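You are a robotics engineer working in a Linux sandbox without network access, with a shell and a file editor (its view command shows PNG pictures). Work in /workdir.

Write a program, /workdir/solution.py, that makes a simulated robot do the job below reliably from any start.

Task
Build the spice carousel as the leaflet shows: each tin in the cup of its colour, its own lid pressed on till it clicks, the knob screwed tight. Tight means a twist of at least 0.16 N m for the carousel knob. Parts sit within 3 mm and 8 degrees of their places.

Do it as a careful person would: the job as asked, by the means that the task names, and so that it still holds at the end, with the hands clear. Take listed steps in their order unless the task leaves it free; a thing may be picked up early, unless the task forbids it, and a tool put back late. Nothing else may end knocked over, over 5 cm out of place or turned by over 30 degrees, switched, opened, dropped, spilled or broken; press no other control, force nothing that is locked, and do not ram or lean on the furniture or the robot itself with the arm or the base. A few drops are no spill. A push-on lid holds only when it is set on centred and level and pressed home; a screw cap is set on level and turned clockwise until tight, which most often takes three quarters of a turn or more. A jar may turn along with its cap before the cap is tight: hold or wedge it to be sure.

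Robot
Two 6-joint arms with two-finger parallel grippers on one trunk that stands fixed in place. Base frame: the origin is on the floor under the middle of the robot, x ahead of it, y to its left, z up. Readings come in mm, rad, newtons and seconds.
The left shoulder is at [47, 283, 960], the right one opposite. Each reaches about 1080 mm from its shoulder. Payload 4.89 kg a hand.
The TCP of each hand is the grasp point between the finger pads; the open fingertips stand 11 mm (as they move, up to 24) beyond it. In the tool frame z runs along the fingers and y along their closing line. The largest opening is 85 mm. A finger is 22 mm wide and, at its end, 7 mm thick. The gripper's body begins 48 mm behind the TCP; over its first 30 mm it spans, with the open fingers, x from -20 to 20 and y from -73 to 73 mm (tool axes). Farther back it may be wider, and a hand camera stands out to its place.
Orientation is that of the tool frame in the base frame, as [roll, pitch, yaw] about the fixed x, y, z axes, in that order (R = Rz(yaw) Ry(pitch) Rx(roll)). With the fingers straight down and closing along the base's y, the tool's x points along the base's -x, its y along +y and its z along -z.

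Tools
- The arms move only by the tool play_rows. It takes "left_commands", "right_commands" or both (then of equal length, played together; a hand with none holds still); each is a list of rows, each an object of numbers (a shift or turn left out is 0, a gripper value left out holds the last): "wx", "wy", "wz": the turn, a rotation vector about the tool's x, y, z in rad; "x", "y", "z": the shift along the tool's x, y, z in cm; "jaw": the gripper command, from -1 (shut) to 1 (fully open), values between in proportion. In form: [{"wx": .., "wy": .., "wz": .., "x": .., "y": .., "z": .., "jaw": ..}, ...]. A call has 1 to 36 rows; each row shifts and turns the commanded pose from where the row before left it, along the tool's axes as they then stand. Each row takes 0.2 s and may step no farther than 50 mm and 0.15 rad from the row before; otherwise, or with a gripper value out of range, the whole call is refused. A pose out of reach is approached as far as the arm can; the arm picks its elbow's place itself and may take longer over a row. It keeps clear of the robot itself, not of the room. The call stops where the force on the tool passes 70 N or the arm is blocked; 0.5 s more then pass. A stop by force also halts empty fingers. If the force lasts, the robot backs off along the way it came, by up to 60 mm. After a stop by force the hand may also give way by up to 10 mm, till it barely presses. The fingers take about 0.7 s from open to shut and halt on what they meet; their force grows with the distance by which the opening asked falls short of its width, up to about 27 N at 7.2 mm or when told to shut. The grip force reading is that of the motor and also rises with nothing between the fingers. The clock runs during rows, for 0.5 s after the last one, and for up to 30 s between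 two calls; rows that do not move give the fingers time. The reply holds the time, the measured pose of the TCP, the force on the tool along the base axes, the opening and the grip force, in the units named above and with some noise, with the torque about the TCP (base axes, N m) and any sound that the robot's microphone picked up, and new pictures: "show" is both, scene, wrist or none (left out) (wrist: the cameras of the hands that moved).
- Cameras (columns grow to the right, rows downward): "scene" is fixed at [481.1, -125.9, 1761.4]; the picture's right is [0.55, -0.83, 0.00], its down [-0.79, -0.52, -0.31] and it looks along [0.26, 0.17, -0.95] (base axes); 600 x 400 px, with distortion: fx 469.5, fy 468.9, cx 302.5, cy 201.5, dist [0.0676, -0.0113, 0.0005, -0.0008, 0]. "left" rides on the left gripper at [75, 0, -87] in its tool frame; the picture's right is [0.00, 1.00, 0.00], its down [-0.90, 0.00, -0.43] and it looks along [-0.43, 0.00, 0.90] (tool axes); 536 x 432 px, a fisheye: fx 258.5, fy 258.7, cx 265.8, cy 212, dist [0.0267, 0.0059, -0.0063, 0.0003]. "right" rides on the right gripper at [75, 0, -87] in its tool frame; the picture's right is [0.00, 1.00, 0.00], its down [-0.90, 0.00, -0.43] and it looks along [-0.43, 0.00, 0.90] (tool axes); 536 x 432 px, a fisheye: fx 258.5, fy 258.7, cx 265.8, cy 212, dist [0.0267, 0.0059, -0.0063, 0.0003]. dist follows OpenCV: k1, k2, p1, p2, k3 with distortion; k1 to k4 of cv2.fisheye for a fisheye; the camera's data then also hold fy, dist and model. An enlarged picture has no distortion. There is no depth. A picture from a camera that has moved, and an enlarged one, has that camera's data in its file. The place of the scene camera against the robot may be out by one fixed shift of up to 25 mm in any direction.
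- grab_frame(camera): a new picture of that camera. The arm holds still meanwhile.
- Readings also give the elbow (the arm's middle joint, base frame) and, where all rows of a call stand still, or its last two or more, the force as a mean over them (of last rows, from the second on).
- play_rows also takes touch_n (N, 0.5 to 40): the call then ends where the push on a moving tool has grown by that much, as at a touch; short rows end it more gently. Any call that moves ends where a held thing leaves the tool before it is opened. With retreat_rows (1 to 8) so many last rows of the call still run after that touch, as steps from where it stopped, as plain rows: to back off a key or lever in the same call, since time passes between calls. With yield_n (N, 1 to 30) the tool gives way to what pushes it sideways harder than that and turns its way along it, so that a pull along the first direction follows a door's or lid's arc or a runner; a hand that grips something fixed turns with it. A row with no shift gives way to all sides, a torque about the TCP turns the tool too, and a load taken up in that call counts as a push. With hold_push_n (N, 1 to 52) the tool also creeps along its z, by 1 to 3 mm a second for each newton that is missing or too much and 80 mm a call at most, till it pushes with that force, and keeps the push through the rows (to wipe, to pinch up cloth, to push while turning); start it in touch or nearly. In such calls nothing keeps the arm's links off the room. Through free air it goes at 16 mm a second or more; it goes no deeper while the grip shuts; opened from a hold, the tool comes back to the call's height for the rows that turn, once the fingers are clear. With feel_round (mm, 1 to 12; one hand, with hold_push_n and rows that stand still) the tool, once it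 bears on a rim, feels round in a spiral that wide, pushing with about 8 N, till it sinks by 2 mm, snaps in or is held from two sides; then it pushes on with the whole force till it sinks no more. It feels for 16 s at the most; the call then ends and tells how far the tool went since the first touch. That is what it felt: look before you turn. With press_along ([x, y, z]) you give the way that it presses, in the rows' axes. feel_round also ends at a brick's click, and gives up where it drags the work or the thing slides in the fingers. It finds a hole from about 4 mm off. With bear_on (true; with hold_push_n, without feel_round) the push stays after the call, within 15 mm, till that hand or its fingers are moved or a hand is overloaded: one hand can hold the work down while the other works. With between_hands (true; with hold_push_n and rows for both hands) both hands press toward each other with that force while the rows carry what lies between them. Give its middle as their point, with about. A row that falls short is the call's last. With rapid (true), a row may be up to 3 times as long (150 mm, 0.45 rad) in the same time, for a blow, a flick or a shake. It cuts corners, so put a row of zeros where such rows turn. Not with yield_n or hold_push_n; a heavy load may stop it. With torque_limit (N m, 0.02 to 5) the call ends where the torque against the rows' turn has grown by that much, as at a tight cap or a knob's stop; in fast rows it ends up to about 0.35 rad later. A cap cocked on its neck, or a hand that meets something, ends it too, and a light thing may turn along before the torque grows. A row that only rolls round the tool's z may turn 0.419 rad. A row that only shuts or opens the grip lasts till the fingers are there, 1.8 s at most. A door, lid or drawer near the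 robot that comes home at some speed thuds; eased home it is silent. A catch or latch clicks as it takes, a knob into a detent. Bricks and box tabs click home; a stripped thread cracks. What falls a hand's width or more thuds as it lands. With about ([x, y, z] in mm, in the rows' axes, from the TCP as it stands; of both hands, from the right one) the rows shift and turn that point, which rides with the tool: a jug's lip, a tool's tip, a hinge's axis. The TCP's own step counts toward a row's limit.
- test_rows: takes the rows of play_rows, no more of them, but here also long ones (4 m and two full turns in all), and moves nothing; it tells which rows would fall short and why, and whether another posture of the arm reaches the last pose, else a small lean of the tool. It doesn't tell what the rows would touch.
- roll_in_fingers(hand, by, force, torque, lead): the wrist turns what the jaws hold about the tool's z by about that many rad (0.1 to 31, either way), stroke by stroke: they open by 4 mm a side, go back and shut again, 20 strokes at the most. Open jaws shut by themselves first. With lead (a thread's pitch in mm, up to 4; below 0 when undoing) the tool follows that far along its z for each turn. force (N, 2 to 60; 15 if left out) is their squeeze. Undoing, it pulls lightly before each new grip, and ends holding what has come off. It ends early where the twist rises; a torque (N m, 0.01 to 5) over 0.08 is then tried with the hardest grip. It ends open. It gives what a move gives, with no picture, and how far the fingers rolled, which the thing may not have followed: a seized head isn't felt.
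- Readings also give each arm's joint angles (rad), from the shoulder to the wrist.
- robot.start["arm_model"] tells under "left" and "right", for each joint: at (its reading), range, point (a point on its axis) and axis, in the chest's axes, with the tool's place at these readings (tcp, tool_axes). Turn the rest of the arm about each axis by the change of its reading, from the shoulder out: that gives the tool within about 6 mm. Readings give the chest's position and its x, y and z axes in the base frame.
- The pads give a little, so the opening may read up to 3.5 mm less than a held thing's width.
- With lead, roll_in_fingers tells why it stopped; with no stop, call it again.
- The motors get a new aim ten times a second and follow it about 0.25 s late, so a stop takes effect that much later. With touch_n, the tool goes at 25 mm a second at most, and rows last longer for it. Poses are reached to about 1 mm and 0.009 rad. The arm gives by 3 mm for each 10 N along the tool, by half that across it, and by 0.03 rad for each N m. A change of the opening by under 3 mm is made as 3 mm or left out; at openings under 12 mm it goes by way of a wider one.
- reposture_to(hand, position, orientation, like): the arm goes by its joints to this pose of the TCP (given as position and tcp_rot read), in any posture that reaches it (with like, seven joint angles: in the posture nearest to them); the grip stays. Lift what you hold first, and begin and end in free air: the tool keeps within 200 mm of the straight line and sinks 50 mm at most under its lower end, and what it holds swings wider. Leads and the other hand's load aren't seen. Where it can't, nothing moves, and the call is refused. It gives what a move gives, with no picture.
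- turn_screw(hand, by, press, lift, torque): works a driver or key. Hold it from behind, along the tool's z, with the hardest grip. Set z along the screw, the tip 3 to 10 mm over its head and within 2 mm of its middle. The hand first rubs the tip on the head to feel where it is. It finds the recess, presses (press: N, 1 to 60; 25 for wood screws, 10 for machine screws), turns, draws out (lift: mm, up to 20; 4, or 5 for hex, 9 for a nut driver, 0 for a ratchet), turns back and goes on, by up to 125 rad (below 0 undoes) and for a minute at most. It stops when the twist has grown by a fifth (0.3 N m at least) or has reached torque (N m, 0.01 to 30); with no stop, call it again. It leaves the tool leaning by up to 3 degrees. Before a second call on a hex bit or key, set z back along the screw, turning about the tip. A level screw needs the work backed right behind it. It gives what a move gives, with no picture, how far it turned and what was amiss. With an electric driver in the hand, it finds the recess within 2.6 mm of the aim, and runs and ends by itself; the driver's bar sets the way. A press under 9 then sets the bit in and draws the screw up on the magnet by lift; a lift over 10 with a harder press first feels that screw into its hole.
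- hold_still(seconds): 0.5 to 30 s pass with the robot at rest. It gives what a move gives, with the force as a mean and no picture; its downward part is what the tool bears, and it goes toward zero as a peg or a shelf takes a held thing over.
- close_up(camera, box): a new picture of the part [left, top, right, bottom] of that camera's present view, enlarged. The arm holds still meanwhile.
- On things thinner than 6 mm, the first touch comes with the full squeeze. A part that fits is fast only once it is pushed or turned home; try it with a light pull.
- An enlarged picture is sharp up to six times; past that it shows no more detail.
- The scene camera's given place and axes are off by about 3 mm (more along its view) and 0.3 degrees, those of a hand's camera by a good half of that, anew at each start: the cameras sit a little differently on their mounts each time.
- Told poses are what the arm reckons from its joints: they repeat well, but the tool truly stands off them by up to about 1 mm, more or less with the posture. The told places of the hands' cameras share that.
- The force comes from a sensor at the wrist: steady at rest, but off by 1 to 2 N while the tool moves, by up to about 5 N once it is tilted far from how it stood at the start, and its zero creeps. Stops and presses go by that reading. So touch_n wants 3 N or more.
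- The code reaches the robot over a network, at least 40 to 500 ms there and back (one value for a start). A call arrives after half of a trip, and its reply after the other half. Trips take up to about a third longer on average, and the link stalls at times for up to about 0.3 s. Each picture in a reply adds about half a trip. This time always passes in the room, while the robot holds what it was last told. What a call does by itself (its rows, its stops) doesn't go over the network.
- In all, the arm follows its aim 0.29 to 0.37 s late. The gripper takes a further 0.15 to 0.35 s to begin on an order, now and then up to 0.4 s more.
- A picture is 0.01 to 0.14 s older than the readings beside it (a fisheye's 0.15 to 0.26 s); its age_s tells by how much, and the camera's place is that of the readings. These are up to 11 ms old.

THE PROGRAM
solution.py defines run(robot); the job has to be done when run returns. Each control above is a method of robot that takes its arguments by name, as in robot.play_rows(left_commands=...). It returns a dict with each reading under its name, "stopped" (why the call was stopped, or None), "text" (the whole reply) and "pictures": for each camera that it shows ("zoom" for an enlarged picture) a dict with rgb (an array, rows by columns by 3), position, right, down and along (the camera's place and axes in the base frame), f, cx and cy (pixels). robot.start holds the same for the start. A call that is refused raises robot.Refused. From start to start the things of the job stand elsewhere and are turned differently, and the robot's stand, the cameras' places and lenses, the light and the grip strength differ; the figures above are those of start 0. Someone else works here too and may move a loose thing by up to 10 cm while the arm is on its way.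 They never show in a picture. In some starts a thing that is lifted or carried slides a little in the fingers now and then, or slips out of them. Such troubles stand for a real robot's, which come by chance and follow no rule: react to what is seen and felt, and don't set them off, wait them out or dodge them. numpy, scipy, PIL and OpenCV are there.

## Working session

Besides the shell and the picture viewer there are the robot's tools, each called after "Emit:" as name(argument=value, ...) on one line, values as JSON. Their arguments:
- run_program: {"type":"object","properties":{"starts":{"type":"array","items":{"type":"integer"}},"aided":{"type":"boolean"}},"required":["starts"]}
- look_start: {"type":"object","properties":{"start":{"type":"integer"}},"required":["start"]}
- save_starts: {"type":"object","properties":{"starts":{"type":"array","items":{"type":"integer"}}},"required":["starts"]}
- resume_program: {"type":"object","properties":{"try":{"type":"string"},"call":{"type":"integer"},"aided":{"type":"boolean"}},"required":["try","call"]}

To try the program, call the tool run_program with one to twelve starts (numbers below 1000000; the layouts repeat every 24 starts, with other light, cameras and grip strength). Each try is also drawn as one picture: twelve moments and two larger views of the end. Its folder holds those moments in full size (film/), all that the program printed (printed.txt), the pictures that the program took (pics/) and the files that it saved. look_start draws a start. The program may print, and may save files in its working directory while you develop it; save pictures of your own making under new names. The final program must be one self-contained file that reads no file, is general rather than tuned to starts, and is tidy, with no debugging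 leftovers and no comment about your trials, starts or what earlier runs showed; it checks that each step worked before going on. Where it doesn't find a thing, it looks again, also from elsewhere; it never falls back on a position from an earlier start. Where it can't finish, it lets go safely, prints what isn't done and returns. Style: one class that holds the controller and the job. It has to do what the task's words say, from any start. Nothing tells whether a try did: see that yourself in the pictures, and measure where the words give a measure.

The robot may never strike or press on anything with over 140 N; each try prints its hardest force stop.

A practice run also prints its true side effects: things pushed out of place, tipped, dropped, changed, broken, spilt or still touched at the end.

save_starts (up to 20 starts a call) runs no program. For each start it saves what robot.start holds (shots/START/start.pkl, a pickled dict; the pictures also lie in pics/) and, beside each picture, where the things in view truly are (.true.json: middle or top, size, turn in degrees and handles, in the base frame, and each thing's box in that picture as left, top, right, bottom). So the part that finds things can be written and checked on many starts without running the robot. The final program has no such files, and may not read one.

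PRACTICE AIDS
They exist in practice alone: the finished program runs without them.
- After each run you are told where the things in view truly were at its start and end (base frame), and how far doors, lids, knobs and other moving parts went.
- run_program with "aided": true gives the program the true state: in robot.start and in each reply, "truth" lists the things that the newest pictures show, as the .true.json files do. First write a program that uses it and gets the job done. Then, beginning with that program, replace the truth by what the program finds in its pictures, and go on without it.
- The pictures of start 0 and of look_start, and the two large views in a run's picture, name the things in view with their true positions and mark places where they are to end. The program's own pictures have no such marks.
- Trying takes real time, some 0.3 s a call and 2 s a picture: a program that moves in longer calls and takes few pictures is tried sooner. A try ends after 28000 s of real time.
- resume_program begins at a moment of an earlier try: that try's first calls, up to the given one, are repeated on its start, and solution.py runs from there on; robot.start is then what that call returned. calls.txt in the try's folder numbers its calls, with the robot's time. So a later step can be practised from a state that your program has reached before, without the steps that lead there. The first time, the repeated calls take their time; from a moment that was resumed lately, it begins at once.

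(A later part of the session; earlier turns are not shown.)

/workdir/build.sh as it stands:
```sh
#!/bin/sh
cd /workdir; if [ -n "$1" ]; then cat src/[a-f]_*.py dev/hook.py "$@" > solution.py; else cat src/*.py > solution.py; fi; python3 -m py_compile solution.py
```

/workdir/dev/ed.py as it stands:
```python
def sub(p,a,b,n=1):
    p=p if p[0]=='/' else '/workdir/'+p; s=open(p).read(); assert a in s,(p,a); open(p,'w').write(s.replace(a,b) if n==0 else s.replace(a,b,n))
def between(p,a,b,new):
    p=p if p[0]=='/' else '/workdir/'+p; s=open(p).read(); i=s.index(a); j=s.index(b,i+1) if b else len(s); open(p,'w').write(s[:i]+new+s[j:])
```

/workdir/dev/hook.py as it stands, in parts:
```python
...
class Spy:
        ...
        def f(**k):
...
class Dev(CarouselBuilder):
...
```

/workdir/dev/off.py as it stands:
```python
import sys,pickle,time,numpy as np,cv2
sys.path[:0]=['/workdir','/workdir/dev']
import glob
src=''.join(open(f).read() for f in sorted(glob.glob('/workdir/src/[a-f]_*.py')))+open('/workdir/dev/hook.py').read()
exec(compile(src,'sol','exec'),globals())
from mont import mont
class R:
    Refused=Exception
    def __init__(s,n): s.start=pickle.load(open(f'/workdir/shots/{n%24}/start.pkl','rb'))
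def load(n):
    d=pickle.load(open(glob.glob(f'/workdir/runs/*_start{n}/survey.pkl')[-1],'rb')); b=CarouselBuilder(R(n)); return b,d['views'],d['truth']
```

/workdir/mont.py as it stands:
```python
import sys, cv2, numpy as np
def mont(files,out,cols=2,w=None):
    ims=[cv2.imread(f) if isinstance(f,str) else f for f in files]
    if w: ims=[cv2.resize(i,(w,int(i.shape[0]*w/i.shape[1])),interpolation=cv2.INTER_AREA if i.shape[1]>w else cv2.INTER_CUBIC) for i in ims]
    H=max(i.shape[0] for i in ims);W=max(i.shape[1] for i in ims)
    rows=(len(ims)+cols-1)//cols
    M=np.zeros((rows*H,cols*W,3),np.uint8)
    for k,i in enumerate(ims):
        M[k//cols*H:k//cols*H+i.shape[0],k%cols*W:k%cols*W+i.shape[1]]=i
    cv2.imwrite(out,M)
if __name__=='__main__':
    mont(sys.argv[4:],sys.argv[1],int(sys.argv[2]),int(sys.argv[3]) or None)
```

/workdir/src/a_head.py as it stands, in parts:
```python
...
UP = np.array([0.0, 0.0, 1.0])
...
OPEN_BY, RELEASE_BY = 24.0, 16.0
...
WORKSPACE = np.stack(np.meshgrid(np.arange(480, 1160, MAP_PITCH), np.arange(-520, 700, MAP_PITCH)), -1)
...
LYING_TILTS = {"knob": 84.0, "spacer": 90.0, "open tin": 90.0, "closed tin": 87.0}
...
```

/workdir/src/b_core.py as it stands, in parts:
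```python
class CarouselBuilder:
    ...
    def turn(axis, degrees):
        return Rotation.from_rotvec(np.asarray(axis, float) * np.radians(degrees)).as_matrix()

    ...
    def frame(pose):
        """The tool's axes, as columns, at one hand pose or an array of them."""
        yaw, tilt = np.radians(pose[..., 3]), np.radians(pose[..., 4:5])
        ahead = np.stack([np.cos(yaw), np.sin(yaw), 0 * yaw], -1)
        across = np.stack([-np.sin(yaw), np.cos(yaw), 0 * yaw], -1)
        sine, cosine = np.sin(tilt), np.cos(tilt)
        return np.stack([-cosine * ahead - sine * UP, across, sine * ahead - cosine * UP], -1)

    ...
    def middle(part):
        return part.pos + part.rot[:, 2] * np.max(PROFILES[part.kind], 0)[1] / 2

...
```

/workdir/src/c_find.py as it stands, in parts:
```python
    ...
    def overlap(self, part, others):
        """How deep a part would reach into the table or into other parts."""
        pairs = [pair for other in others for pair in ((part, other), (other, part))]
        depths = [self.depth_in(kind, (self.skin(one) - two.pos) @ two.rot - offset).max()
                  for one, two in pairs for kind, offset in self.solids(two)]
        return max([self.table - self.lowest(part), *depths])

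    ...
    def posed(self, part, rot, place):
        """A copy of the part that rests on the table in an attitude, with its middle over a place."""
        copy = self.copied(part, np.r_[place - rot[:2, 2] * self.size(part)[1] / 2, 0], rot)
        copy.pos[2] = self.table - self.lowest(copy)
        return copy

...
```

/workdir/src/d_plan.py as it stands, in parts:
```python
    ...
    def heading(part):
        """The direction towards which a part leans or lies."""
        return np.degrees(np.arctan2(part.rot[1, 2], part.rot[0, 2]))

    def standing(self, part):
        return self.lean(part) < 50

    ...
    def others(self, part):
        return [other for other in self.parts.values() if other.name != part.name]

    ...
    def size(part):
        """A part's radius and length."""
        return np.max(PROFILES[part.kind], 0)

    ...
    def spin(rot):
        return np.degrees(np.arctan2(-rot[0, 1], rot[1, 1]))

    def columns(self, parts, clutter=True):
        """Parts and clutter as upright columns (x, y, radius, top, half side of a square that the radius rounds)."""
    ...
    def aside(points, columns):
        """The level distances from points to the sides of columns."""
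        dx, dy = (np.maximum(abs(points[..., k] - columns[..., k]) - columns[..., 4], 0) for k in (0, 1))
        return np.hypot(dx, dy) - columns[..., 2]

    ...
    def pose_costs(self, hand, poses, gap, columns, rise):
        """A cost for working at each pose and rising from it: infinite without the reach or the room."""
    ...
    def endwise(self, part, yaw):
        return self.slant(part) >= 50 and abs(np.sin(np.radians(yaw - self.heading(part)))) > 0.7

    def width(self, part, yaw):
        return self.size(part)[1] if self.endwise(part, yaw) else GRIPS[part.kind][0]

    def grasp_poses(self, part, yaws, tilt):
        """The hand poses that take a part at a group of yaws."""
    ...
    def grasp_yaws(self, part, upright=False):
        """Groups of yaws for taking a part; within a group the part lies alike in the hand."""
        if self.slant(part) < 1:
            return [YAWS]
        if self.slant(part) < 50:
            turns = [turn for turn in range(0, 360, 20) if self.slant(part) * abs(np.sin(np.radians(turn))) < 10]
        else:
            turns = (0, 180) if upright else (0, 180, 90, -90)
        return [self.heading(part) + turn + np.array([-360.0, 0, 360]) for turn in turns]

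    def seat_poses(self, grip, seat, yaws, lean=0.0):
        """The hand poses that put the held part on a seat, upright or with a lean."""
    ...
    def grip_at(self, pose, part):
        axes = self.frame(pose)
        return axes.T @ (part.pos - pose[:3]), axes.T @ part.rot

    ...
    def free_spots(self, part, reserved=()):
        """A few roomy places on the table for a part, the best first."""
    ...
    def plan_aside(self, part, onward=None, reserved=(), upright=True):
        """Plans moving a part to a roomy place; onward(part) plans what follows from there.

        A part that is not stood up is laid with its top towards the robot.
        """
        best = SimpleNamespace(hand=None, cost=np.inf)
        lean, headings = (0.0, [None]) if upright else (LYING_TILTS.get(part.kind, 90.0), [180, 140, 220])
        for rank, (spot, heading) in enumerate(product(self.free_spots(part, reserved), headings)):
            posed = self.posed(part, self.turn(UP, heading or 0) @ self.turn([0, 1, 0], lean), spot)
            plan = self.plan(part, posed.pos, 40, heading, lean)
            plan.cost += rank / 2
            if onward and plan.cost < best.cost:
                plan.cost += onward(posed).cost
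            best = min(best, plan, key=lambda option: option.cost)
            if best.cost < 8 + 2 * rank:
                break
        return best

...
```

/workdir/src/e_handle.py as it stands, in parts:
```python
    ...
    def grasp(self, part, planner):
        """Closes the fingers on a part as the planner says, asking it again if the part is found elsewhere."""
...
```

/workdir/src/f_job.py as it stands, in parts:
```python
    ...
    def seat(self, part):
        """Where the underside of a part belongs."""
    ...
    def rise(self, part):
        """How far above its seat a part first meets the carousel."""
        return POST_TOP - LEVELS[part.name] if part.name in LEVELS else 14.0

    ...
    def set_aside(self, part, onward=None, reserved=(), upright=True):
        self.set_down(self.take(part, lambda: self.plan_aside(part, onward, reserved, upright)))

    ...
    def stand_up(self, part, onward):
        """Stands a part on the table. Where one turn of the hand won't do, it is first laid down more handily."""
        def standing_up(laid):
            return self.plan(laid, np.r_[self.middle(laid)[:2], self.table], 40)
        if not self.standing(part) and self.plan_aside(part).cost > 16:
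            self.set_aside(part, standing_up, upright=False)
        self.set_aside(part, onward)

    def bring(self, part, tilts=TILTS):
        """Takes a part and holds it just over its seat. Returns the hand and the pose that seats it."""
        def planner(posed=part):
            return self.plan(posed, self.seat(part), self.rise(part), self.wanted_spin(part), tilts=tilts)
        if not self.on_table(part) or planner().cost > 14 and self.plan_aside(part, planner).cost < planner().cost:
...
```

```bash
cd /workdir/dev; cat > t13.py <<'E'
from off import *
import os,glob; os.chdir('/tmp')
from multiprocessing import Pool
class L:
    Refused=Exception; n=0
    def log(s,*a): pass
def one(i):
    rng=np.random.default_rng(i); fs=sorted(glob.glob('/workdir/runs/02[12]_*/ck_knob.pkl')); f=fs[i%len(fs)]
    b=Dev.load(L(),f); p=b.kit['knob']; t=time.process_time()
    for _ in range(500):
        q=b.posed(p,b.turn(UP,rng.uniform(0,360))@b.turn([0,1,0],84),b.middle(p)[:2]+rng.normal(0,50,2))
        k=np.round((b.middle(q)[:2]-WORKSPACE[0,0])/3).astype(int)
        if b.overlap(q,b.others(p))<0.1 and b.ground[k[1],k[0]]>45 and np.linalg.norm(b.middle(q)[:2]-b.kit['foot'].pos[:2])>110: break
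    p.pos,p.rot=q.pos,q.rot; out=f'{i} {f[-22:-13]} at {b.middle(p).round()[:2]} h={b.heading(p):.0f}: '
    def planner(posed=p): return b.plan(posed,b.seat(p),b.rise(p),tilts=(0,))
    def do(plan):
        grip=b.grip_at(plan.grasp,p); ax=b.frame(plan.goal); p.pos,p.rot=plan.goal[:3]+ax@grip[0],ax@grip[1]; b.active=plan.hand
        if plan.lean<1: p.rot=np.eye(3); p.pos[2]=b.table
        return f'[{plan.hand.name[0]} {plan.grasp[3:].round()}->{plan.goal[3:].round()} c={plan.cost:.0f}] '
    if b.plan_aside(p).cost>16:
        plan=b.plan_aside(p,lambda laid:b.plan(laid,np.r_[b.middle(laid)[:2],b.table],40),upright=False)
        if plan.hand is None: return out+'FAIL lay'
        out+=do(plan)
    plan=b.plan_aside(p,planner)
    if plan.hand is None: return out+'FAIL up'
    out+=do(plan)
    return out+f'{planner().cost:.0f} {time.process_time()-t:.0f}s'
if __name__=='__main__':
    for r in Pool(2).imap(one,map(int,sys.argv[1:]) if sys.argv[1:] else range(72)): print(r,flush=True)
E
OMP_NUM_THREADS=1 timeout 570 python3 t13.py > /tmp/t13.txt; cut -c1-150 /tmp/t13.txt
```

```text
0 21_start4 at [ 836. -141.] h=-142: [r [38.  0.]->[0. 0.] c=8] [r [ 0. 40.]->[-40. -44.] c=8] 2 2s
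1 21_start5 at [ 746. -158.] h=-176: [r [ 4. 35.]->[-40. -49.] c=8] 3 1s
2 21_start5 at [ 721. -148.] h=33: [r [33. 16.]->[140.  16.] c=13] [r [-40.  35.]->[-30. -49.] c=5] 0 4s
3 22_start5 at [ 707. -172.] h=41: [r [ 41. -35.]->[40. 49.] c=8] 4 1s
4 22_start5 at [ 653. -300.] h=-21: [r [ 69. -16.]->[-50.   0.] c=10] [r [38. 35.]->[-20. -49.] c=10] 4 2s
5 22_start5 at [ 823. -245.] h=103: [r [103. -30.]->[50. 54.] c=8] 0 1s
6 22_start5 at [ 749. -299.] h=-117: [r [-27.   0.]->[-90.   0.] c=9] [r [ 0. 35.]->[-30. -49.] c=6] 1 2s
7 22_start5 at [ 662. -192.] h=-135: [r [45. 30.]->[120. -54.] c=10] 4 1s
8 22_start5 at [ 704. -257.] h=158: [r [-22.  35.]->[-20. -49.] c=11] 4 1s
9 21_start4 at [ 801. -189.] h=-47: [r [-47. -24.]->[-20.  60.] c=11] 2 1s
10 21_start5 at [ 693. -169.] h=54: [r [ 54. -35.]->[50. 49.] c=8] 4 1s
11 21_start5 at [ 699. -144.] h=46: [r [46. 16.]->[140.  16.] c=11] [r [-40.  35.]->[-30. -49.] c=5] 0 4s
12 22_start5 at [ 748. -117.] h=90: [r [ 90. -30.]->[40. 54.] c=9] 3 1s
13 22_start5 at [ 700. -275.] h=94: [r [ 94. -35.]->[60. 49.] c=12] 5 1s
14 22_start5 at [ 748. -188.] h=-50: [r [-50. -35.]->[-20.  49.] c=7] 0 1s
15 22_start5 at [ 697. -262.] h=-40: [r [-40. -24.]->[-30.  60.] c=11] 1 1s
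16 22_start5 at [ 679. -126.] h=-156: [r [24. 35.]->[-30. -49.] c=9] 4 1s
17 22_start5 at [ 752. -275.] h=-1: [r [ -1. -30.]->[ 0. 54.] c=11] 4 1s
18 21_start4 at [890. -60.] h=30: FAIL lay
19 21_start5 at [ 755. -154.] h=151: [r [-29.  35.]->[-40. -49.] c=8] 3 1s
20 21_start5 at [ 691. -135.] h=101: [r [11.  8.]->[90.  0.] c=8] [r [-1. 35.]->[-20. -49.] c=5] 0 3s
21 22_start5 at [ 694. -194.] h=32: [r [ 32. -35.]->[30. 49.] c=8] 4 1s
22 22_start5 at [ 658. -233.] h=-160: [r [20. 35.]->[  0. -49.] c=10] 5 1s
23 22_start5 at [ 777. -253.] h=-110: [r [70.  0.]->[0. 0.] c=8] [r [ 0. 35.]->[-40. -49.] c=5] 0 3s
24 22_start5 at [ 695. -264.] h=20: [r [ 20. -35.]->[20. 49.] c=7] 1 0s
25 22_start5 at [ 706. -204.] h=-165: [r [15. 35.]->[-30. -49.] c=10] 4 1s
26 22_start5 at [ 662. -270.] h=63: [r [ 63. -35.]->[40. 49.] c=11] 4 1s
27 21_start4 at [ 832. -114.] h=116: [r [116.  16.]->[140.  16.] c=12] [r [-40.  40.]->[-40. -44.] c=8] 2 3s
28 21_start5 at [ 712. -187.] h=-53: [r [37.  0.]->[-90.   0.] c=10] [r [ 0. 35.]->[-30. -49.] c=9] 3 3s
29 21_start5 at [ 659. -171.] h=10: [r [-80.   0.]->[90.  0.] c=10] [r [ 0. 35.]->[-10. -49.] c=4] 0 6s
30 22_start5 at [ 765. -148.] h=118: [r [118. -35.]->[40. 49.] c=10] 3 1s
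31 22_start5 at [ 672. -281.] h=170: [r [-10.  35.]->[-10. -49.] c=11] 5 1s
32 22_start5 at [ 804. -251.] h=58: [r [ 58. -30.]->[50. 54.] c=7] 0 0s
33 22_start5 at [ 653. -303.] h=160: [r [-20.  35.]->[-20. -49.] c=8] 1 0s
34 22_start5 at [ 679. -188.] h=-126: [r [54.  0.]->[0. 0.] c=7] [r [ 0. 35.]->[-30. -49.] c=9] 3 2s
35 22_start5 at [ 698. -247.] h=122: [r [-58.  35.]->[-20. -49.] c=12] 4 1s
36 21_start4 at [ 775. -119.] h=65: FAIL lay
37 21_start5 at [ 753. -149.] h=-107: [r [73.  0.]->[0. 0.] c=9] [r [ 0. 35.]->[-40. -49.] c=8] 3 2s
38 21_start5 at [ 653. -129.] h=14: [r [-76.   0.]->[90.  0.] c=10] [r [ 0. 35.]->[-10. -49.] c=4] 0 7s
39 22_start5 at [ 711. -145.] h=-179: [r [ 1. 35.]->[-40. -49.] c=9] 3 1s
40 22_start5 at [ 665. -278.] h=105: [r [105. -35.]->[60. 49.] c=11] 5 1s
41 22_start5 at [ 779. -250.] h=-17: [r [-17. -30.]->[-10.  54.] c=7] 0 0s
42 22_start5 at [ 725. -293.] h=162: [r [-18.  35.]->[-10. -49.] c=8] 1 1s
43 22_start5 at [ 681. -207.] h=-125: [r [55. -8.]->[ 0. -8.] c=8] [r [ 0. 35.]->[  0. -49.] c=11] 6 2s
44 22_start5 at [ 664. -289.] h=44: [r [ 44. -35.]->[40. 49.] c=11] 4 1s
45 21_start4 at [758. -99.] h=-154: [r [26. 35.]->[-40. -49.] c=10] 2 1s
46 21_start5 at [ 766. -189.] h=-34: [r [146.  -8.]->[ 0. -8.] c=12] [r [ 0. 35.]->[-40. -49.] c=8] 3 2s
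47 21_start5 at [ 675. -113.] h=-161: [r [19. 35.]->[-20. -49.] c=7] 0 1s
48 22_start5 at [ 763. -144.] h=140: [r [-40.  35.]->[-40. -49.] c=9] 3 1s
49 22_start5 at [ 703. -282.] h=131: [r [-49.  35.]->[-20. -49.] c=11] 5 1s
50 22_start5 at [ 742. -217.] h=-77: [r [-77. -24.]->[-20.  60.] c=9] 0 1s
51 22_start5 at [ 717. -235.] h=61: [r [ 61. -24.]->[40. 60.] c=9] 1 1s
52 22_start5 at [ 659. -181.] h=-138: [r [42. 35.]->[-30. -49.] c=9] 3 1s
53 22_start5 at [ 723. -237.] h=-65: [r [115.   0.]->[0. 0.] c=9] [r [ 0. 35.]->[  0. -49.] c=9] 4 3s
54 21_start4 at [ 908. -233.] h=-25: [r [65.  0.]->[-90.   0.] c=11] [r [ 0. 40.]->[-40. -44.] c=8] 2 3s
55 21_start5 at [727. -94.] h=177: [r [-3. 35.]->[-30. -49.] c=9] 4 1s
56 21_start5 at [ 735. -272.] h=-142: [r [38.  0.]->[0. 0.] c=7] [r [ 0. 35.]->[-20. -49.] c=5] 0 2s
57 22_start5 at [719. -76.] h=-114: [l [-114.  -30.]->[-50.  54.] c=8] 1 0s
58 22_start5 at [ 654. -298.] h=167: [r [-13.  35.]->[-10. -49.] c=10] 5 1s
59 22_start5 at [ 846. -154.] h=-148: [r [32.  0.]->[0. 0.] c=8] [r [ 0. 35.]->[-50. -49.] c=5] 0 2s
60 22_start5 at [ 663. -291.] h=117: [r [-63.  35.]->[-20. -49.] c=9] 1 1s
61 22_start5 at [ 665. -206.] h=135: [r [-45.  35.]->[-20. -49.] c=11] 5 1s
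62 22_start5 at [ 695. -283.] h=9: [r [  9. -35.]->[10. 49.] c=10] 4 1s
63 21_start4 at [ 905. -189.] h=-158: [r [22.  0.]->[0. 0.] c=8] [r [ 0. 40.]->[-40. -44.] c=8] 2 3s
64 21_start5 at [ 772. -113.] h=115: [r [115. -35.]->[50. 49.] c=9] 3 1s
65 21_start5 at [ 665. -113.] h=9: [r [ 9. 16.]->[140.  16.] c=11] [r [-40.  35.]->[-30. -49.] c=5] 0 5s
66 22_start5 at [721. -98.] h=37: [r [ 37. -24.]->[40. 60.] c=8] 2 1s
67 22_start5 at [ 706. -252.] h=107: [r [107. -35.]->[60. 49.] c=12] 5 1s
68 22_start5 at [ 809. -214.] h=174: [r [-6. 35.]->[-50. -49.] c=7] 0 1s
69 22_start5 at [ 698. -199.] h=-151: [r [29. 35.]->[-30. -49.] c=8] 1 1s
70 22_start5 at [ 661. -102.] h=84: [r [ 84. -30.]->[60. 54.] c=8] 3 1s
71 22_start5 at [ 684. -279.] h=-131: [r [49. -8.]->[ 0. -8.] c=7] [r [ 0. 35.]->[-20. -49.] c=9] 4 1s
```

```bash
cd /workdir/dev; cat > t14.py <<'E'
from t13 import *
import t13
for i in (36,18):
    rng=np.random.default_rng(i); fs=sorted(glob.glob('/workdir/runs/02[12]_*/ck_knob.pkl')); f=fs[i%len(fs)]
    b=Dev.load(L(),f); p=b.kit['knob']
    for _ in range(500):
        q=b.posed(p,b.turn(UP,rng.uniform(0,360))@b.turn([0,1,0],84),b.middle(p)[:2]+rng.normal(0,50,2))
        k=np.round((b.middle(q)[:2]-WORKSPACE[0,0])/3).astype(int)
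        if b.overlap(q,b.others(p))<0.1 and b.ground[k[1],k[0]]>45 and np.linalg.norm(b.middle(q)[:2]-b.kit['foot'].pos[:2])>110: break
    p.pos,p.rot=q.pos,q.rot; print(b.kit['foot'].pos,b.middle(p),b.heading(p),b.free_spots(p)); rest=b.columns(b.others(p))
    for hand in b.hands.values():
      for group in b.grasp_yaws(p):
        for tilt in (0,8,16,24,35,45,-8,-16,-24,-35,-45):
            w=b.width(p,group[0]); G=b.grasp_poses(p,group,tilt); c=b.pose_costs(hand,G,min(w+OPEN_BY,85),rest,85)
            if np.isfinite(c).any(): print(hand.name,group[c.argmin()].round(),tilt,c.min().round(1))
E
OMP_NUM_THREADS=1 python3 t14.py
```

```text
[793.79955103  13.77988886 739.7       ] [ 774.60319936 -119.15668081  754.04949965] 65.02791284070103 [array([ 750., -154.]), array([ 822., -160.]), array([ 774., -220.]), array([ 846., -226.]), array([702., 164.]), array([768., 188.]), array([708., 236.]), array([840., 182.])]
left 65.0 16 10.1
[793.79955103  13.77988886 739.7       ] [889.69577915 -59.79439816 754.04949965] 29.78097047932188 [array([ 750., -154.]), array([ 822., -160.]), array([ 774., -220.]), array([732., 176.]), array([ 846., -226.]), array([804., 188.]), array([708., 242.]), array([780., 254.])]
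```

```bash
cd /workdir; python3 - <<'E'
import sys; sys.path.insert(0,'dev')
from ed import *
d='/workdir/src/d_plan.py'; f='/workdir/src/f_job.py'
sub(d,'''            turns = (0, 180) if upright else (0, 180, 90, -90)
''','''            turns = (0, 180) if upright else (0, 180, 90, -90, 25, -25, 155, -155)
''')
sub(d,'''        A part that is not stood up is laid with its top towards the robot.
''','''        A part that is not stood up is laid with its top towards the robot, or else as it lay.
''')
sub(d,'''[180, 140, 220])''','''[180, 140, 220, self.heading(part)])''')
sub(d,'''        lean, headings = (0.0, [None]) if upright else (LYING_TILTS.get(part.kind, 90.0), [180, 140, 220, self.heading(part)])
''','''        lean = 0.0 if upright else LYING_TILTS.get(part.kind, 90.0)
        headings = [None] if upright else [180, 140, 220, self.heading(part)]
''')
between(f,'''        def standing_up(laid):''','''        self.set_aside(part, onward)
''','''        def standing_up(laid):
            plan = self.plan(laid, np.r_[self.middle(laid)[:2], self.table], 40)
            plan.cost = min(plan.cost, 40)
            return plan
        for _ in range(2):
            cost = 0 if self.standing(part) else self.plan_aside(part).cost
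            if cost <= 16 or cost <= self.plan_aside(part, standing_up, upright=False).cost:
                break
            self.set_aside(part, standing_up, upright=False)
''')
E
sed -n '/def stand_up/,/def bring/p' src/f_job.py
cat > dev/t15.py <<'E'
from off import *
import os,glob; os.chdir('/tmp')
from multiprocessing import Pool
class L:
    Refused=Exception; n=0
    def log(s,*a): pass
class Done(Exception): pass
class Sim(Dev):
    def take(b,p,planner):
        plan=planner()
        if plan.hand is None: raise RuntimeError('no way')
        grip=b.grip_at(plan.grasp,p); place,rot=grip
        if not b.endwise(p,plan.grasp[3]): rot=Rotation.from_rotvec(np.cross(rot[:,2],rot[:,2]*[1,0,1])).as_matrix()@rot
        grip=(np.r_[place[0],-rot[1,2]*b.size(p)[1]/2,place[2]],rot)
        goal=b.seat_poses(grip,plan.seat,plan.goal[3:4],plan.lean)[0]
        ax=b.frame(goal); p.pos,p.rot=goal[:3]+ax@grip[0],ax@grip[1]; b.active=plan.hand
        if plan.lean<1: p.rot=b.turn(UP,b.spin(p.rot)); p.pos[2]=b.table
        b.out+=f'[{plan.hand.name[0]} {plan.grasp[3:].round()}->{plan.goal[3:].round()} c={plan.cost:.0f}] '
        return plan
    def set_down(b,plan): pass
    def look_beside(b,*a): raise Done
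def one(i):
    rng=np.random.default_rng(i); names=sys.argv[1].split(',')
    name=names[i%len(names)]; fs=sorted(glob.glob(f'/workdir/runs/02[12]_*/ck_{name}.pkl')); f=fs[rng.integers(len(fs))]
    b=Sim.load(L(),f); p=b.kit[name.replace('_',' ')]; t=time.process_time(); c=b.kit['foot'].pos[:2]
    for _ in range(2000):
        a=rng.uniform(0,7); r=69+b.size(p)[0]+(12 if name=='knob' else 0)+rng.uniform(8,50)
        xy=c+r*np.array([np.cos(a),np.sin(a)])
        q=b.posed(p,b.turn(UP,rng.uniform(0,360))@b.turn([0,1,0],84 if name=='knob' else 0),xy)
        k=np.round((xy-WORKSPACE[0,0])/3).astype(int)
        if b.aside(xy[None],b.columns(b.others(p))).min()>b.size(p)[0]+8 and b.overlap(q,b.others(p))<0.1 and b.ground[k[1],k[0]]>b.size(p)[0]+25 and np.linalg.norm(xy-b.middle(p)[:2])<100: break
    else: return None
    p.pos,p.rot=q.pos,q.rot; b.out=f'{i} {name} {f[14:25]} at {b.middle(p).round()[:2]} r={r:.0f} a={np.degrees(a):.0f} h={b.heading(p):.0f}: '
    try: b.bring(p,*([(0,)] if name=='knob' else []))
    except Done: pass
    except RuntimeError as e: b.out+='FAIL'
    return b.out+f' {time.process_time()-t:.0f}s'
if __name__=='__main__':
    for r in Pool(2).imap(one,range(int(sys.argv[2]),int(sys.argv[3]))):
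        if r: print(r,flush=True)
E
cd dev; OMP_NUM_THREADS=1 timeout 570 python3 t15.py knob 0 120 > /tmp/t15.txt; wc -l /tmp/t15.txt; cut -c1-200 /tmp/t15.txt | grep -E "FAIL|(\] .*){4}"; awk '{print $NF}' /tmp/t15.txt | sort -n | tail -3
```

```text
    def stand_up(self, part, onward):
        """Stands a part on the table. Where one turn of the hand won't do, it is first laid down more handily."""
        def standing_up(laid):
            plan = self.plan(laid, np.r_[self.middle(laid)[:2], self.table], 40)
            plan.cost = min(plan.cost, 40)
            return plan
        for _ in range(2):
            cost = 0 if self.standing(part) else self.plan_aside(part).cost
            if cost <= 16 or cost <= self.plan_aside(part, standing_up, upright=False).cost:
                break
            self.set_aside(part, standing_up, upright=False)
        self.set_aside(part, onward)

    def bring(self, part, tilts=TILTS):
3 /tmp/t15.txt
21 knob 021_start56 at [ 676. -121.] r=133 a=214 h=-25: [r [65.  8.]->[-90.   0.] c=10] [r [ 1. 35.]->[-10. -49.] c=4] [r [20.  0.]->[20. -0.] c=0]  15s
23 knob 021_start49 at [769. -94.] r=110 a=257 h=41: [r [66. 16.]->[160.  15.] c=18] [r [-23.  40.]->[-40. -44.] c=8] [r [30.  0.]->[30. -0.] c=2]  11s
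27 knob 021_start49 at [856. -84.] r=116 a=302 h=-76: [r [79.  0.]->[-20.   1.] c=9] [r [-17.  40.]->[-40. -44.] c=8] [r [30.  0.]->[30. -0.] c=2]  6s
6s
11s
15s
```

```bash
cd /workdir/dev; sed -i 's/b.middle(p)\[:2\])<100: break/b.middle(p)[:2])<190: break/' t15.py; OMP_NUM_THREADS=1 timeout 570 python3 t15.py knob 0 110 > /tmp/t15.txt; wc -l /tmp/t15.txt; cut -c1-230 /tmp/t15.txt | grep -E "FAIL|(\[[lr] .*){4}"; awk '{print $NF}' /tmp/t15.txt | sort -n | tail -3
```

```text
81 /tmp/t15.txt
12 knob 022_start53 at [ 750. -100.] r=138 a=265 h=72: [r [47. 16.]->[120.  15.] c=11] [r [-32.   0.]->[20.  1.] c=6] [r [17. 35.]->[-50. -49.] c=5] [r [30.  0.]->[30. -0.] c=0]  16s
34 knob 021_start49 at [907.  -7.] r=115 a=350 h=-126: FAIL 7s
35 knob 021_start49 at [886. -49.] r=112 a=326 h=-8: FAIL 7s
42 knob 021_start49 at [872. -64.] r=110 a=315 h=162: FAIL 11s
79 knob 021_start49 at [932.  -7.] r=140 a=351 h=99: FAIL 8s
81 knob 021_start49 at [861. -78.] r=114 a=306 h=162: [r [137.  16.]->[120.  15.] c=18] [r [-32.   0.]->[20.  1.] c=7] [r [17. 40.]->[-40. -44.] c=8] [r [30.  0.]->[30. -0.] c=2]  12s
14s
16s
19s
```

```bash
cd /workdir/dev; OMP_NUM_THREADS=1 timeout 570 python3 t15.py washer,purple_tin,green_tin,teal_tin,green_lid,spacer,red_tin,orange_tin,yellow_tin,red_lid,orange_lid,herb_deck,spice_deck 0 260 > /tmp/t15.txt; wc -l /tmp/t15.txt; cut -c1-230 /tmp/t15.txt | grep -E "FAIL|(\[[lr] .*){3}"; awk '{print $NF}' /tmp/t15.txt | sort -n | tail -3
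```

```text
233 /tmp/t15.txt
8 yellow_tin 022_start55 at [930. -57.] r=117 a=349 h=0: FAIL 3s
36 orange_lid 022_start51 at [897. 111.] r=111 a=351 h=0: FAIL 5s
136 red_tin 022_start59 at [912.  26.] r=103 a=28 h=0: FAIL 4s
231 orange_lid 021_start50 at [897.  91.] r=107 a=349 h=0: FAIL 4s
242 yellow_tin 022_start55 at [931. -56.] r=118 a=350 h=0: FAIL 4s
6s
8s
13s
```

```bash
cd /workdir; ./build.sh; awk 'length>120{print FILENAME": "FNR": "$0}' solution.py; cp -r src /tmp/src_v4; cp solution.py /tmp/final_v2.py
```

```text
(no output)
```

Emit:
run_program(starts=[124,125,126,127,128,129,130,131])

```text
start 124: the program ran to its end; ended at 942 s after 402 calls; force stops 0; side effects: none; picture: runs/027_start124/film.png
truly, at the start (base frame, mm): carousel foot middle [848.0, -13.0, 816.0], turned -93.0 degrees; thrust washer middle [743.0, -92.0, 744.0], turned -33.0 degrees; spacer tube middle [719.0, 14.0, 765.0], turned -75.0 degrees; herb deck middle [895.0, -219.0, 755.0], turned -76.0 degrees; thyme tin middle [699.0, 226.0, 764.0], turned -3.0 degrees; sage tin middle [793.0, -330.0, 766.0], turned 18.0 degrees; basil tin middle [679.0, -27.0, 766.0], turned -124.0 degrees; spice deck middle [898.0, 184.0, 755.0], turned -60.0 degrees; chili tin middle [770.0, -154.0, 764.0], turned 45.0 degrees; annatto tin middle [836.0, 329.0, 764.0], turned 142.0 degrees; mustard tin middle [715.0, -251.0, 766.0], turned -97.0 degrees; green tin lid middle [625.0, 39.0, 746.0], turned 176.0 degrees; red tin lid middle [707.0, 92.0, 746.0], turned -125.0 degrees; orange tin lid middle [656.0, 150.0, 746.0], turned -48.0 degrees; carousel knob middle [635.0, -294.0, 754.0], turned -121.0 degrees; thumb nut middle [700.0, 454.0, 751.0], turned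 -91.0 degrees
truly, at the end (base frame, mm): carousel foot middle [802.0, 32.0, 816.0], turned -110.0 degrees; thrust washer middle [803.0, 32.0, 762.0], turned -21.0 degrees; spacer tube middle [802.0, 31.0, 822.0], turned -91.0 degrees; herb deck middle [802.0, 31.0, 782.0], turned -92.0 degrees; thyme tin middle [761.0, 33.0, 797.0], turned -18.0 degrees; sage tin middle [822.0, -6.0, 799.0], turned 153.0 degrees; basil tin middle [824.0, 66.0, 799.0], turned -140.0 degrees; spice deck middle [801.0, 32.0, 862.0], turned -91.0 degrees; chili tin middle [780.0, -3.0, 877.0], turned 24.0 degrees; annatto tin middle [843.0, 31.0, 877.0], turned 127.0 degrees; mustard tin middle [781.0, 69.0, 879.0], turned -111.0 degrees; green tin lid middle [761.0, 33.0, 819.0], turned 159.0 degrees; red tin lid middle [780.0, -3.0, 899.0], turned -141.0 degrees; orange tin lid middle [843.0, 31.0, 899.0], turned -63.0 degrees; carousel knob middle [802.0, 32.0, 910.0], turned -142.0 degrees; thumb nut middle [700.0, 454.0, 751.0], turned -91.0 degrees
Mishap at the step with the herb deck: the fingers missed the herb deck.
Mishap at the step with the red tin: the red tin slipped out of the fingers.
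Twist on the knob: 0.12 N m.
The carousel is built.

start 125: the program ran to its end; ended at 962 s after 347 calls; force stops 0; side effects: none; picture: runs/027_start125/film.png
truly, at the start (base frame, mm): carousel foot middle [928.0, -31.0, 816.0], turned -95.0 degrees; thrust washer middle [790.0, 15.0, 744.0], turned -160.0 degrees; spacer tube middle [737.0, -307.0, 765.0], turned -19.0 degrees; herb deck middle [943.0, -256.0, 755.0], turned 131.0 degrees; thyme tin middle [819.0, 193.0, 764.0], turned -83.0 degrees; sage tin middle [824.0, -311.0, 766.0], turned -113.0 degrees; basil tin middle [758.0, -66.0, 766.0], turned 84.0 degrees; spice deck middle [972.0, 191.0, 755.0], turned -76.0 degrees; chili tin middle [714.0, -152.0, 764.0], turned -90.0 degrees; annatto tin middle [917.0, 344.0, 764.0], turned 49.0 degrees; mustard tin middle [859.0, -156.0, 766.0], turned -31.0 degrees; green tin lid middle [848.0, 96.0, 746.0], turned 44.0 degrees; red tin lid middle [748.0, 260.0, 746.0], turned -91.0 degrees; orange tin lid middle [797.0, 361.0, 746.0], turned -174.0 degrees; carousel knob middle [767.0, -247.0, 754.0], turned 154.0 degrees; thumb nut middle [771.0, 454.0, 751.0], turned -91.0 degrees
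truly, at the end (base frame, mm): carousel foot middle [763.0, 36.0, 816.0], turned -101.0 degrees; thrust washer middle [763.0, 36.0, 762.0], turned -160.0 degrees; spacer tube middle [763.0, 36.0, 822.0], turned -16.0 degrees; herb deck middle [763.0, 36.0, 782.0], turned 153.0 degrees; thyme tin middle [783.0, 74.0, 797.0], turned -101.0 degrees; sage tin middle [722.0, 34.0, 799.0], turned -91.0 degrees; basil tin middle [787.0, 1.0, 799.0], turned 46.0 degrees; spice deck middle [764.0, 37.0, 862.0], turned 153.0 degrees; chili tin middle [741.0, 72.0, 877.0], turned -97.0 degrees; annatto tin middle [745.0, -1.0, 877.0], turned -18.0 degrees; mustard tin middle [805.0, 39.0, 879.0], turned -38.0 degrees; green tin lid middle [783.0, 74.0, 819.0], turned 47.0 degrees; red tin lid middle [741.0, 72.0, 899.0], turned -98.0 degrees; orange tin lid middle [745.0, -1.0, 899.0], turned 178.0 degrees; carousel knob middle [763.0, 36.0, 910.0], turned 158.0 degrees; thumb nut middle [771.0, 454.0, 751.0], turned -91.0 degrees
Twist on the knob: 0.30 N m.
The carousel is built.

start 126: the program ran to its end; ended at 838 s after 333 calls; force stops 0; side effects: none; picture: runs/027_start126/film.png
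truly, at the start (base frame, mm): carousel foot middle [880.0, -50.0, 816.0], turned -136.0 degrees; thrust washer middle [738.0, -120.0, 744.0], turned 104.0 degrees; spacer tube middle [781.0, -287.0, 765.0], turned -135.0 degrees; herb deck middle [1001.0, -183.0, 755.0], turned -76.0 degrees; thyme tin middle [899.0, 189.0, 764.0], turned 115.0 degrees; sage tin middle [861.0, -252.0, 766.0], turned 99.0 degrees; basil tin middle [832.0, 129.0, 766.0], turned -143.0 degrees; spice deck middle [1024.0, 260.0, 755.0], turned -127.0 degrees; chili tin middle [739.0, 127.0, 764.0], turned -148.0 degrees; annatto tin middle [860.0, 273.0, 764.0], turned 118.0 degrees; mustard tin middle [803.0, -163.0, 766.0], turned 138.0 degrees; green tin lid middle [785.0, 62.0, 746.0], turned -146.0 degrees; red tin lid middle [782.0, 339.0, 746.0], turned 112.0 degrees; orange tin lid middle [799.0, 209.0, 746.0], turned -66.0 degrees; carousel knob middle [736.0, -242.0, 754.0], turned -122.0 degrees; thumb nut middle [806.0, 490.0, 751.0], turned -91.0 degrees
truly, at the end (base frame, mm): carousel foot middle [798.0, -38.0, 816.0], turned -154.0 degrees; thrust washer middle [798.0, -38.0, 762.0], turned 82.0 degrees; spacer tube middle [798.0, -38.0, 822.0], turned -123.0 degrees; herb deck middle [799.0, -38.0, 782.0], turned -83.0 degrees; thyme tin middle [757.0, -44.0, 797.0], turned 98.0 degrees; sage tin middle [824.0, -72.0, 799.0], turned 82.0 degrees; basil tin middle [816.0, 0.0, 799.0], turned -160.0 degrees; spice deck middle [798.0, -38.0, 862.0], turned -82.0 degrees; chili tin middle [782.0, -77.0, 877.0], turned -166.0 degrees; annatto tin middle [840.0, -33.0, 877.0], turned 101.0 degrees; mustard tin middle [773.0, -5.0, 879.0], turned 121.0 degrees;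 green tin lid middle [757.0, -44.0, 819.0], turned -104.0 degrees; red tin lid middle [782.0, -77.0, 899.0], turned 94.0 degrees; orange tin lid middle [840.0, -33.0, 899.0], turned -84.0 degrees; carousel knob middle [798.0, -38.0, 910.0], turned -161.0 degrees; thumb nut middle [806.0, 490.0, 751.0], turned -91.0 degrees
Twist on the knob: 0.05 N m.
The carousel is built.

start 127: the program ran to its end; ended at 843 s after 347 calls; force stops 0; side effects: none; picture: runs/027_start127/film.png
truly, at the start (base frame, mm): carousel foot middle [868.0, -13.0, 816.0], turned -91.0 degrees; thrust washer middle [714.0, -121.0, 744.0], turned -50.0 degrees; spacer tube middle [663.0, 231.0, 765.0], turned -62.0 degrees; herb deck middle [895.0, -219.0, 755.0], turned -76.0 degrees; thyme tin middle [761.0, 358.0, 764.0], turned 115.0 degrees; sage tin middle [740.0, -272.0, 766.0], turned -28.0 degrees; basil tin middle [676.0, -51.0, 766.0], turned -60.0 degrees; spice deck middle [827.0, 187.0, 755.0], turned -62.0 degrees; chili tin middle [633.0, 38.0, 764.0], turned 6.0 degrees; annatto tin middle [726.0, 273.0, 764.0], turned -168.0 degrees; mustard tin middle [788.0, -131.0, 766.0], turned 126.0 degrees; green tin lid middle [696.0, 81.0, 746.0], turned -121.0 degrees; red tin lid middle [672.0, 392.0, 746.0], turned -117.0 degrees; orange tin lid middle [729.0, 15.0, 746.0], turned 44.0 degrees; carousel knob middle [682.0, -332.0, 754.0], turned 163.0 degrees; thumb nut middle [700.0, 454.0, 751.0], turned -91.0 degrees
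truly, at the end (base frame, mm): carousel foot middle [815.0, -34.0, 816.0], turned -111.0 degrees; thrust washer middle [815.0, -34.0, 762.0], turned -70.0 degrees; spacer tube middle [815.0, -33.0, 822.0], turned -82.0 degrees; herb deck middle [815.0, -34.0, 782.0], turned -86.0 degrees; thyme tin middle [774.0, -37.0, 797.0], turned 96.0 degrees; sage tin middle [839.0, -69.0, 799.0], turned -48.0 degrees; basil tin middle [834.0, 4.0, 799.0], turned -79.0 degrees; spice deck middle [814.0, -34.0, 862.0], turned -83.0 degrees; chili tin middle [798.0, -72.0, 877.0], turned -12.0 degrees; annatto tin middle [855.0, -29.0, 877.0], turned 175.0 degrees; mustard tin middle [789.0, -1.0, 879.0], turned 69.0 degrees; green tin lid middle [774.0, -37.0, 819.0], turned -131.0 degrees; red tin lid middle [798.0, -72.0, 899.0], turned -156.0 degrees; orange tin lid middle [855.0, -29.0, 899.0], turned 22.0 degrees; carousel knob middle [815.0, -34.0, 910.0], turned -5.0 degrees; thumb nut middle [700.0, 454.0, 751.0], turned -91.0 degrees
Twist on the knob: 0.30 N m.
The carousel is built.

start 128: the program ran to its end; ended at 770 s after 326 calls; force stops 0; side effects: none; picture: runs/027_start128/film.png
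truly, at the start (base frame, mm): carousel foot middle [868.0, -13.0, 816.0], turned -91.0 degrees; thrust washer middle [653.0, -53.0, 744.0], turned 124.0 degrees; spacer tube middle [694.0, -91.0, 765.0], turned 88.0 degrees; herb deck middle [895.0, -219.0, 755.0], turned -76.0 degrees; thyme tin middle [726.0, 158.0, 764.0], turned -149.0 degrees; sage tin middle [738.0, -326.0, 766.0], turned -120.0 degrees; basil tin middle [721.0, -180.0, 766.0], turned 3.0 degrees; spice deck middle [889.0, 217.0, 755.0], turned -82.0 degrees; chili tin middle [791.0, 114.0, 764.0], turned -170.0 degrees; annatto tin middle [733.0, 294.0, 764.0], turned -169.0 degrees; mustard tin middle [676.0, -282.0, 766.0], turned 118.0 degrees; green tin lid middle [735.0, 56.0, 746.0], turned -137.0 degrees; red tin lid middle [653.0, 132.0, 746.0], turned -123.0 degrees; orange tin lid middle [643.0, 249.0, 746.0], turned -169.0 degrees; carousel knob middle [633.0, -205.0, 754.0], turned 140.0 degrees; thumb nut middle [700.0, 454.0, 751.0], turned -91.0 degrees
truly, at the end (base frame, mm): carousel foot middle [785.0, -47.0, 816.0], turned -107.0 degrees; thrust washer middle [786.0, -47.0, 762.0], turned 108.0 degrees; spacer tube middle [785.0, -47.0, 822.0], turned 74.0 degrees; herb deck middle [785.0, -47.0, 782.0], turned -80.0 degrees; thyme tin middle [744.0, -54.0, 797.0], turned -164.0 degrees; sage tin middle [813.0, -79.0, 799.0], turned 35.0 degrees; basil tin middle [800.0, -7.0, 799.0], turned -12.0 degrees; spice deck middle [785.0, -47.0, 862.0], turned -79.0 degrees; chili tin middle [771.0, -87.0, 877.0], turned 175.0 degrees; annatto tin middle [826.0, -39.0, 877.0], turned 177.0 degrees; mustard tin middle [758.0, -15.0, 879.0], turned 105.0 degrees; green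 tin lid middle [744.0, -54.0, 819.0], turned 177.0 degrees; red tin lid middle [771.0, -87.0, 899.0], turned -137.0 degrees; orange tin lid middle [826.0, -39.0, 899.0], turned 177.0 degrees; carousel knob middle [785.0, -47.0, 910.0], turned 148.0 degrees; thumb nut middle [700.0, 454.0, 751.0], turned -91.0 degrees
Twist on the knob: 0.30 N m.
The carousel is built.

start 129: the program ran to its end; ended at 767 s after 326 calls; force stops 0; side effects: none; picture: runs/027_start129/film.png
truly, at the start (base frame, mm): carousel foot middle [813.0, 106.0, 816.0], turned -93.0 degrees; thrust washer middle [670.0, 76.0, 744.0], turned -106.0 degrees; spacer tube middle [681.0, -139.0, 765.0], turned -36.0 degrees; herb deck middle [859.0, -113.0, 755.0], turned -76.0 degrees; thyme tin middle [730.0, 389.0, 764.0], turned 95.0 degrees; sage tin middle [739.0, -201.0, 766.0], turned 10.0 degrees; basil tin middle [603.0, -149.0, 766.0], turned 141.0 degrees; spice deck middle [861.0, 300.0, 755.0], turned -69.0 degrees; chili tin middle [694.0, 185.0, 764.0], turned -113.0 degrees; annatto tin middle [644.0, 249.0, 764.0], turned 75.0 degrees; mustard tin middle [700.0, -26.0, 766.0], turned 174.0 degrees; green tin lid middle [610.0, 116.0, 746.0], turned 149.0 degrees; red tin lid middle [632.0, 430.0, 746.0], turned 53.0 degrees; orange tin lid middle [611.0, 350.0, 746.0], turned -137.0 degrees; carousel knob middle [639.0, -92.0, 754.0], turned -39.0 degrees; thumb nut middle [665.0, 561.0, 751.0], turned -91.0 degrees
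truly, at the end (base frame, mm): carousel foot middle [779.0, 55.0, 816.0], turned -102.0 degrees; thrust washer middle [779.0, 56.0, 762.0], turned -114.0 degrees; spacer tube middle [779.0, 55.0, 822.0], turned -44.0 degrees; herb deck middle [780.0, 56.0, 782.0], turned -62.0 degrees; thyme tin middle [744.0, 35.0, 797.0], turned 89.0 degrees; sage tin middle [817.0, 33.0, 799.0], turned -97.0 degrees; basil tin middle [782.0, 98.0, 799.0], turned 115.0 degrees; spice deck middle [779.0, 55.0, 862.0], turned -61.0 degrees; chili tin middle [778.0, 13.0, 877.0], turned -122.0 degrees; annatto tin middle [816.0, 75.0, 877.0], turned 68.0 degrees; mustard tin middle [744.0, 77.0, 879.0], turned 157.0 degrees; green tin lid middle [744.0, 35.0, 819.0], turned 140.0 degrees; red tin lid middle [778.0, 13.0, 899.0], turned 45.0 degrees; orange tin lid middle [816.0, 75.0, 899.0], turned -144.0 degrees; carousel knob middle [779.0, 55.0, 910.0], turned -33.0 degrees; thumb nut middle [665.0, 561.0, 751.0], turned -91.0 degrees
Twist on the knob: 0.21 N m.
The carousel is built.

start 130: the program ran to its end; ended at 897 s after 327 calls; force stops 0; side effects: none; picture: runs/027_start130/film.png
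truly, at the start (base frame, mm): carousel foot middle [836.0, 65.0, 816.0], turned -85.0 degrees; thrust washer middle [748.0, -197.0, 744.0], turned -58.0 degrees; spacer tube middle [635.0, -40.0, 765.0], turned -14.0 degrees; herb deck middle [911.0, -190.0, 755.0], turned 137.0 degrees; thyme tin middle [789.0, 401.0, 764.0], turned -144.0 degrees; sage tin middle [686.0, -105.0, 766.0], turned -10.0 degrees; basil tin middle [715.0, -17.0, 766.0], turned 81.0 degrees; spice deck middle [891.0, 273.0, 755.0], turned -61.0 degrees; chili tin middle [655.0, 334.0, 764.0], turned -57.0 degrees; annatto tin middle [733.0, 167.0, 764.0], turned -149.0 degrees; mustard tin middle [815.0, -93.0, 766.0], turned -99.0 degrees; green tin lid middle [670.0, 122.0, 746.0], turned 6.0 degrees; red tin lid middle [644.0, 439.0, 746.0], turned 43.0 degrees; orange tin lid middle [659.0, 240.0, 746.0], turned 31.0 degrees; carousel knob middle [646.0, -178.0, 754.0], turned -72.0 degrees; thumb nut middle [700.0, 525.0, 751.0], turned -91.0 degrees
truly, at the end (base frame, mm): carousel foot middle [787.0, 68.0, 816.0], turned -90.0 degrees; thrust washer middle [787.0, 68.0, 762.0], turned -68.0 degrees; spacer tube middle [786.0, 68.0, 822.0], turned -18.0 degrees; herb deck middle [787.0, 68.0, 782.0], turned -169.0 degrees; thyme tin middle [780.0, 109.0, 797.0], turned -150.0 degrees; sage tin middle [756.0, 40.0, 799.0], turned -16.0 degrees; basil tin middle [827.0, 54.0, 799.0], turned 75.0 degrees; spice deck middle [787.0, 68.0, 862.0], turned -167.0 degrees; chili tin middle [748.0, 80.0, 877.0], turned -60.0 degrees; annatto tin middle [797.0, 27.0, 877.0], turned -152.0 degrees; mustard tin middle [819.0, 96.0, 879.0], turned -102.0 degrees; green tin lid middle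 [780.0, 109.0, 819.0], turned -19.0 degrees; red tin lid middle [748.0, 80.0, 899.0], turned 39.0 degrees; orange tin lid middle [797.0, 27.0, 899.0], turned 27.0 degrees; carousel knob middle [787.0, 68.0, 910.0], turned -131.0 degrees; thumb nut middle [700.0, 525.0, 751.0], turned -91.0 degrees
Twist on the knob: 0.22 N m.
The carousel is built.

start 131: the program ran to its end; ended at 1066 s after 417 calls; force stops 0; side effects: none; picture: runs/027_start131/film.png
truly, at the start (base frame, mm): carousel foot middle [868.0, -13.0, 816.0], turned -91.0 degrees; thrust washer middle [730.0, 17.0, 744.0], turned -137.0 degrees; spacer tube middle [688.0, 89.0, 765.0], turned 175.0 degrees; herb deck middle [895.0, -219.0, 755.0], turned -76.0 degrees; thyme tin middle [720.0, 144.0, 764.0], turned -78.0 degrees; sage tin middle [720.0, -158.0, 766.0], turned 49.0 degrees; basil tin middle [676.0, -78.0, 766.0], turned 5.0 degrees; spice deck middle [901.0, 191.0, 755.0], turned -76.0 degrees; chili tin middle [774.0, 72.0, 764.0], turned -57.0 degrees; annatto tin middle [752.0, 245.0, 764.0], turned 84.0 degrees; mustard tin middle [638.0, 5.0, 766.0], turned 123.0 degrees; green tin lid middle [782.0, -113.0, 746.0], turned 26.0 degrees; red tin lid middle [789.0, 317.0, 746.0], turned 21.0 degrees; orange tin lid middle [639.0, 235.0, 746.0], turned -38.0 degrees; carousel knob middle [660.0, -305.0, 754.0], turned -15.0 degrees; thumb nut middle [700.0, 454.0, 751.0], turned -91.0 degrees
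truly, at the end (base frame, mm): carousel foot middle [815.0, -16.0, 816.0], turned -99.0 degrees; thrust washer middle [815.0, -16.0, 762.0], turned -173.0 degrees; spacer tube middle [815.0, -16.0, 822.0], turned 166.0 degrees; herb deck middle [816.0, -16.0, 782.0], turned -73.0 degrees; thyme tin middle [776.0, -28.0, 797.0], turned -115.0 degrees; sage tin middle [847.0, -45.0, 799.0], turned 43.0 degrees; basil tin middle [826.0, 24.0, 799.0], turned -2.0 degrees; spice deck middle [814.0, -16.0, 862.0], turned -73.0 degrees; chili tin middle [804.0, -57.0, 877.0], turned -65.0 degrees; annatto tin middle [854.0, -4.0, 877.0], turned 79.0 degrees; mustard tin middle [783.0, 12.0, 879.0], turned 116.0 degrees; green tin lid middle [776.0, -28.0, 819.0], turned 19.0 degrees; red tin lid middle [804.0, -57.0, 899.0], turned 13.0 degrees; orange tin lid middle [854.0, -4.0, 899.0], turned -45.0 degrees; carousel knob middle [815.0, -16.0, 910.0], turned -17.0 degrees; thumb nut middle [700.0, 454.0, 751.0], turned -91.0 degrees
Mishap at the step with the washer: the foot is not where it was left.
Mishap at the step with the green tin: the green tin slipped out of the fingers.
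Twist on the knob: 0.24 N m.
The carousel is built.
```

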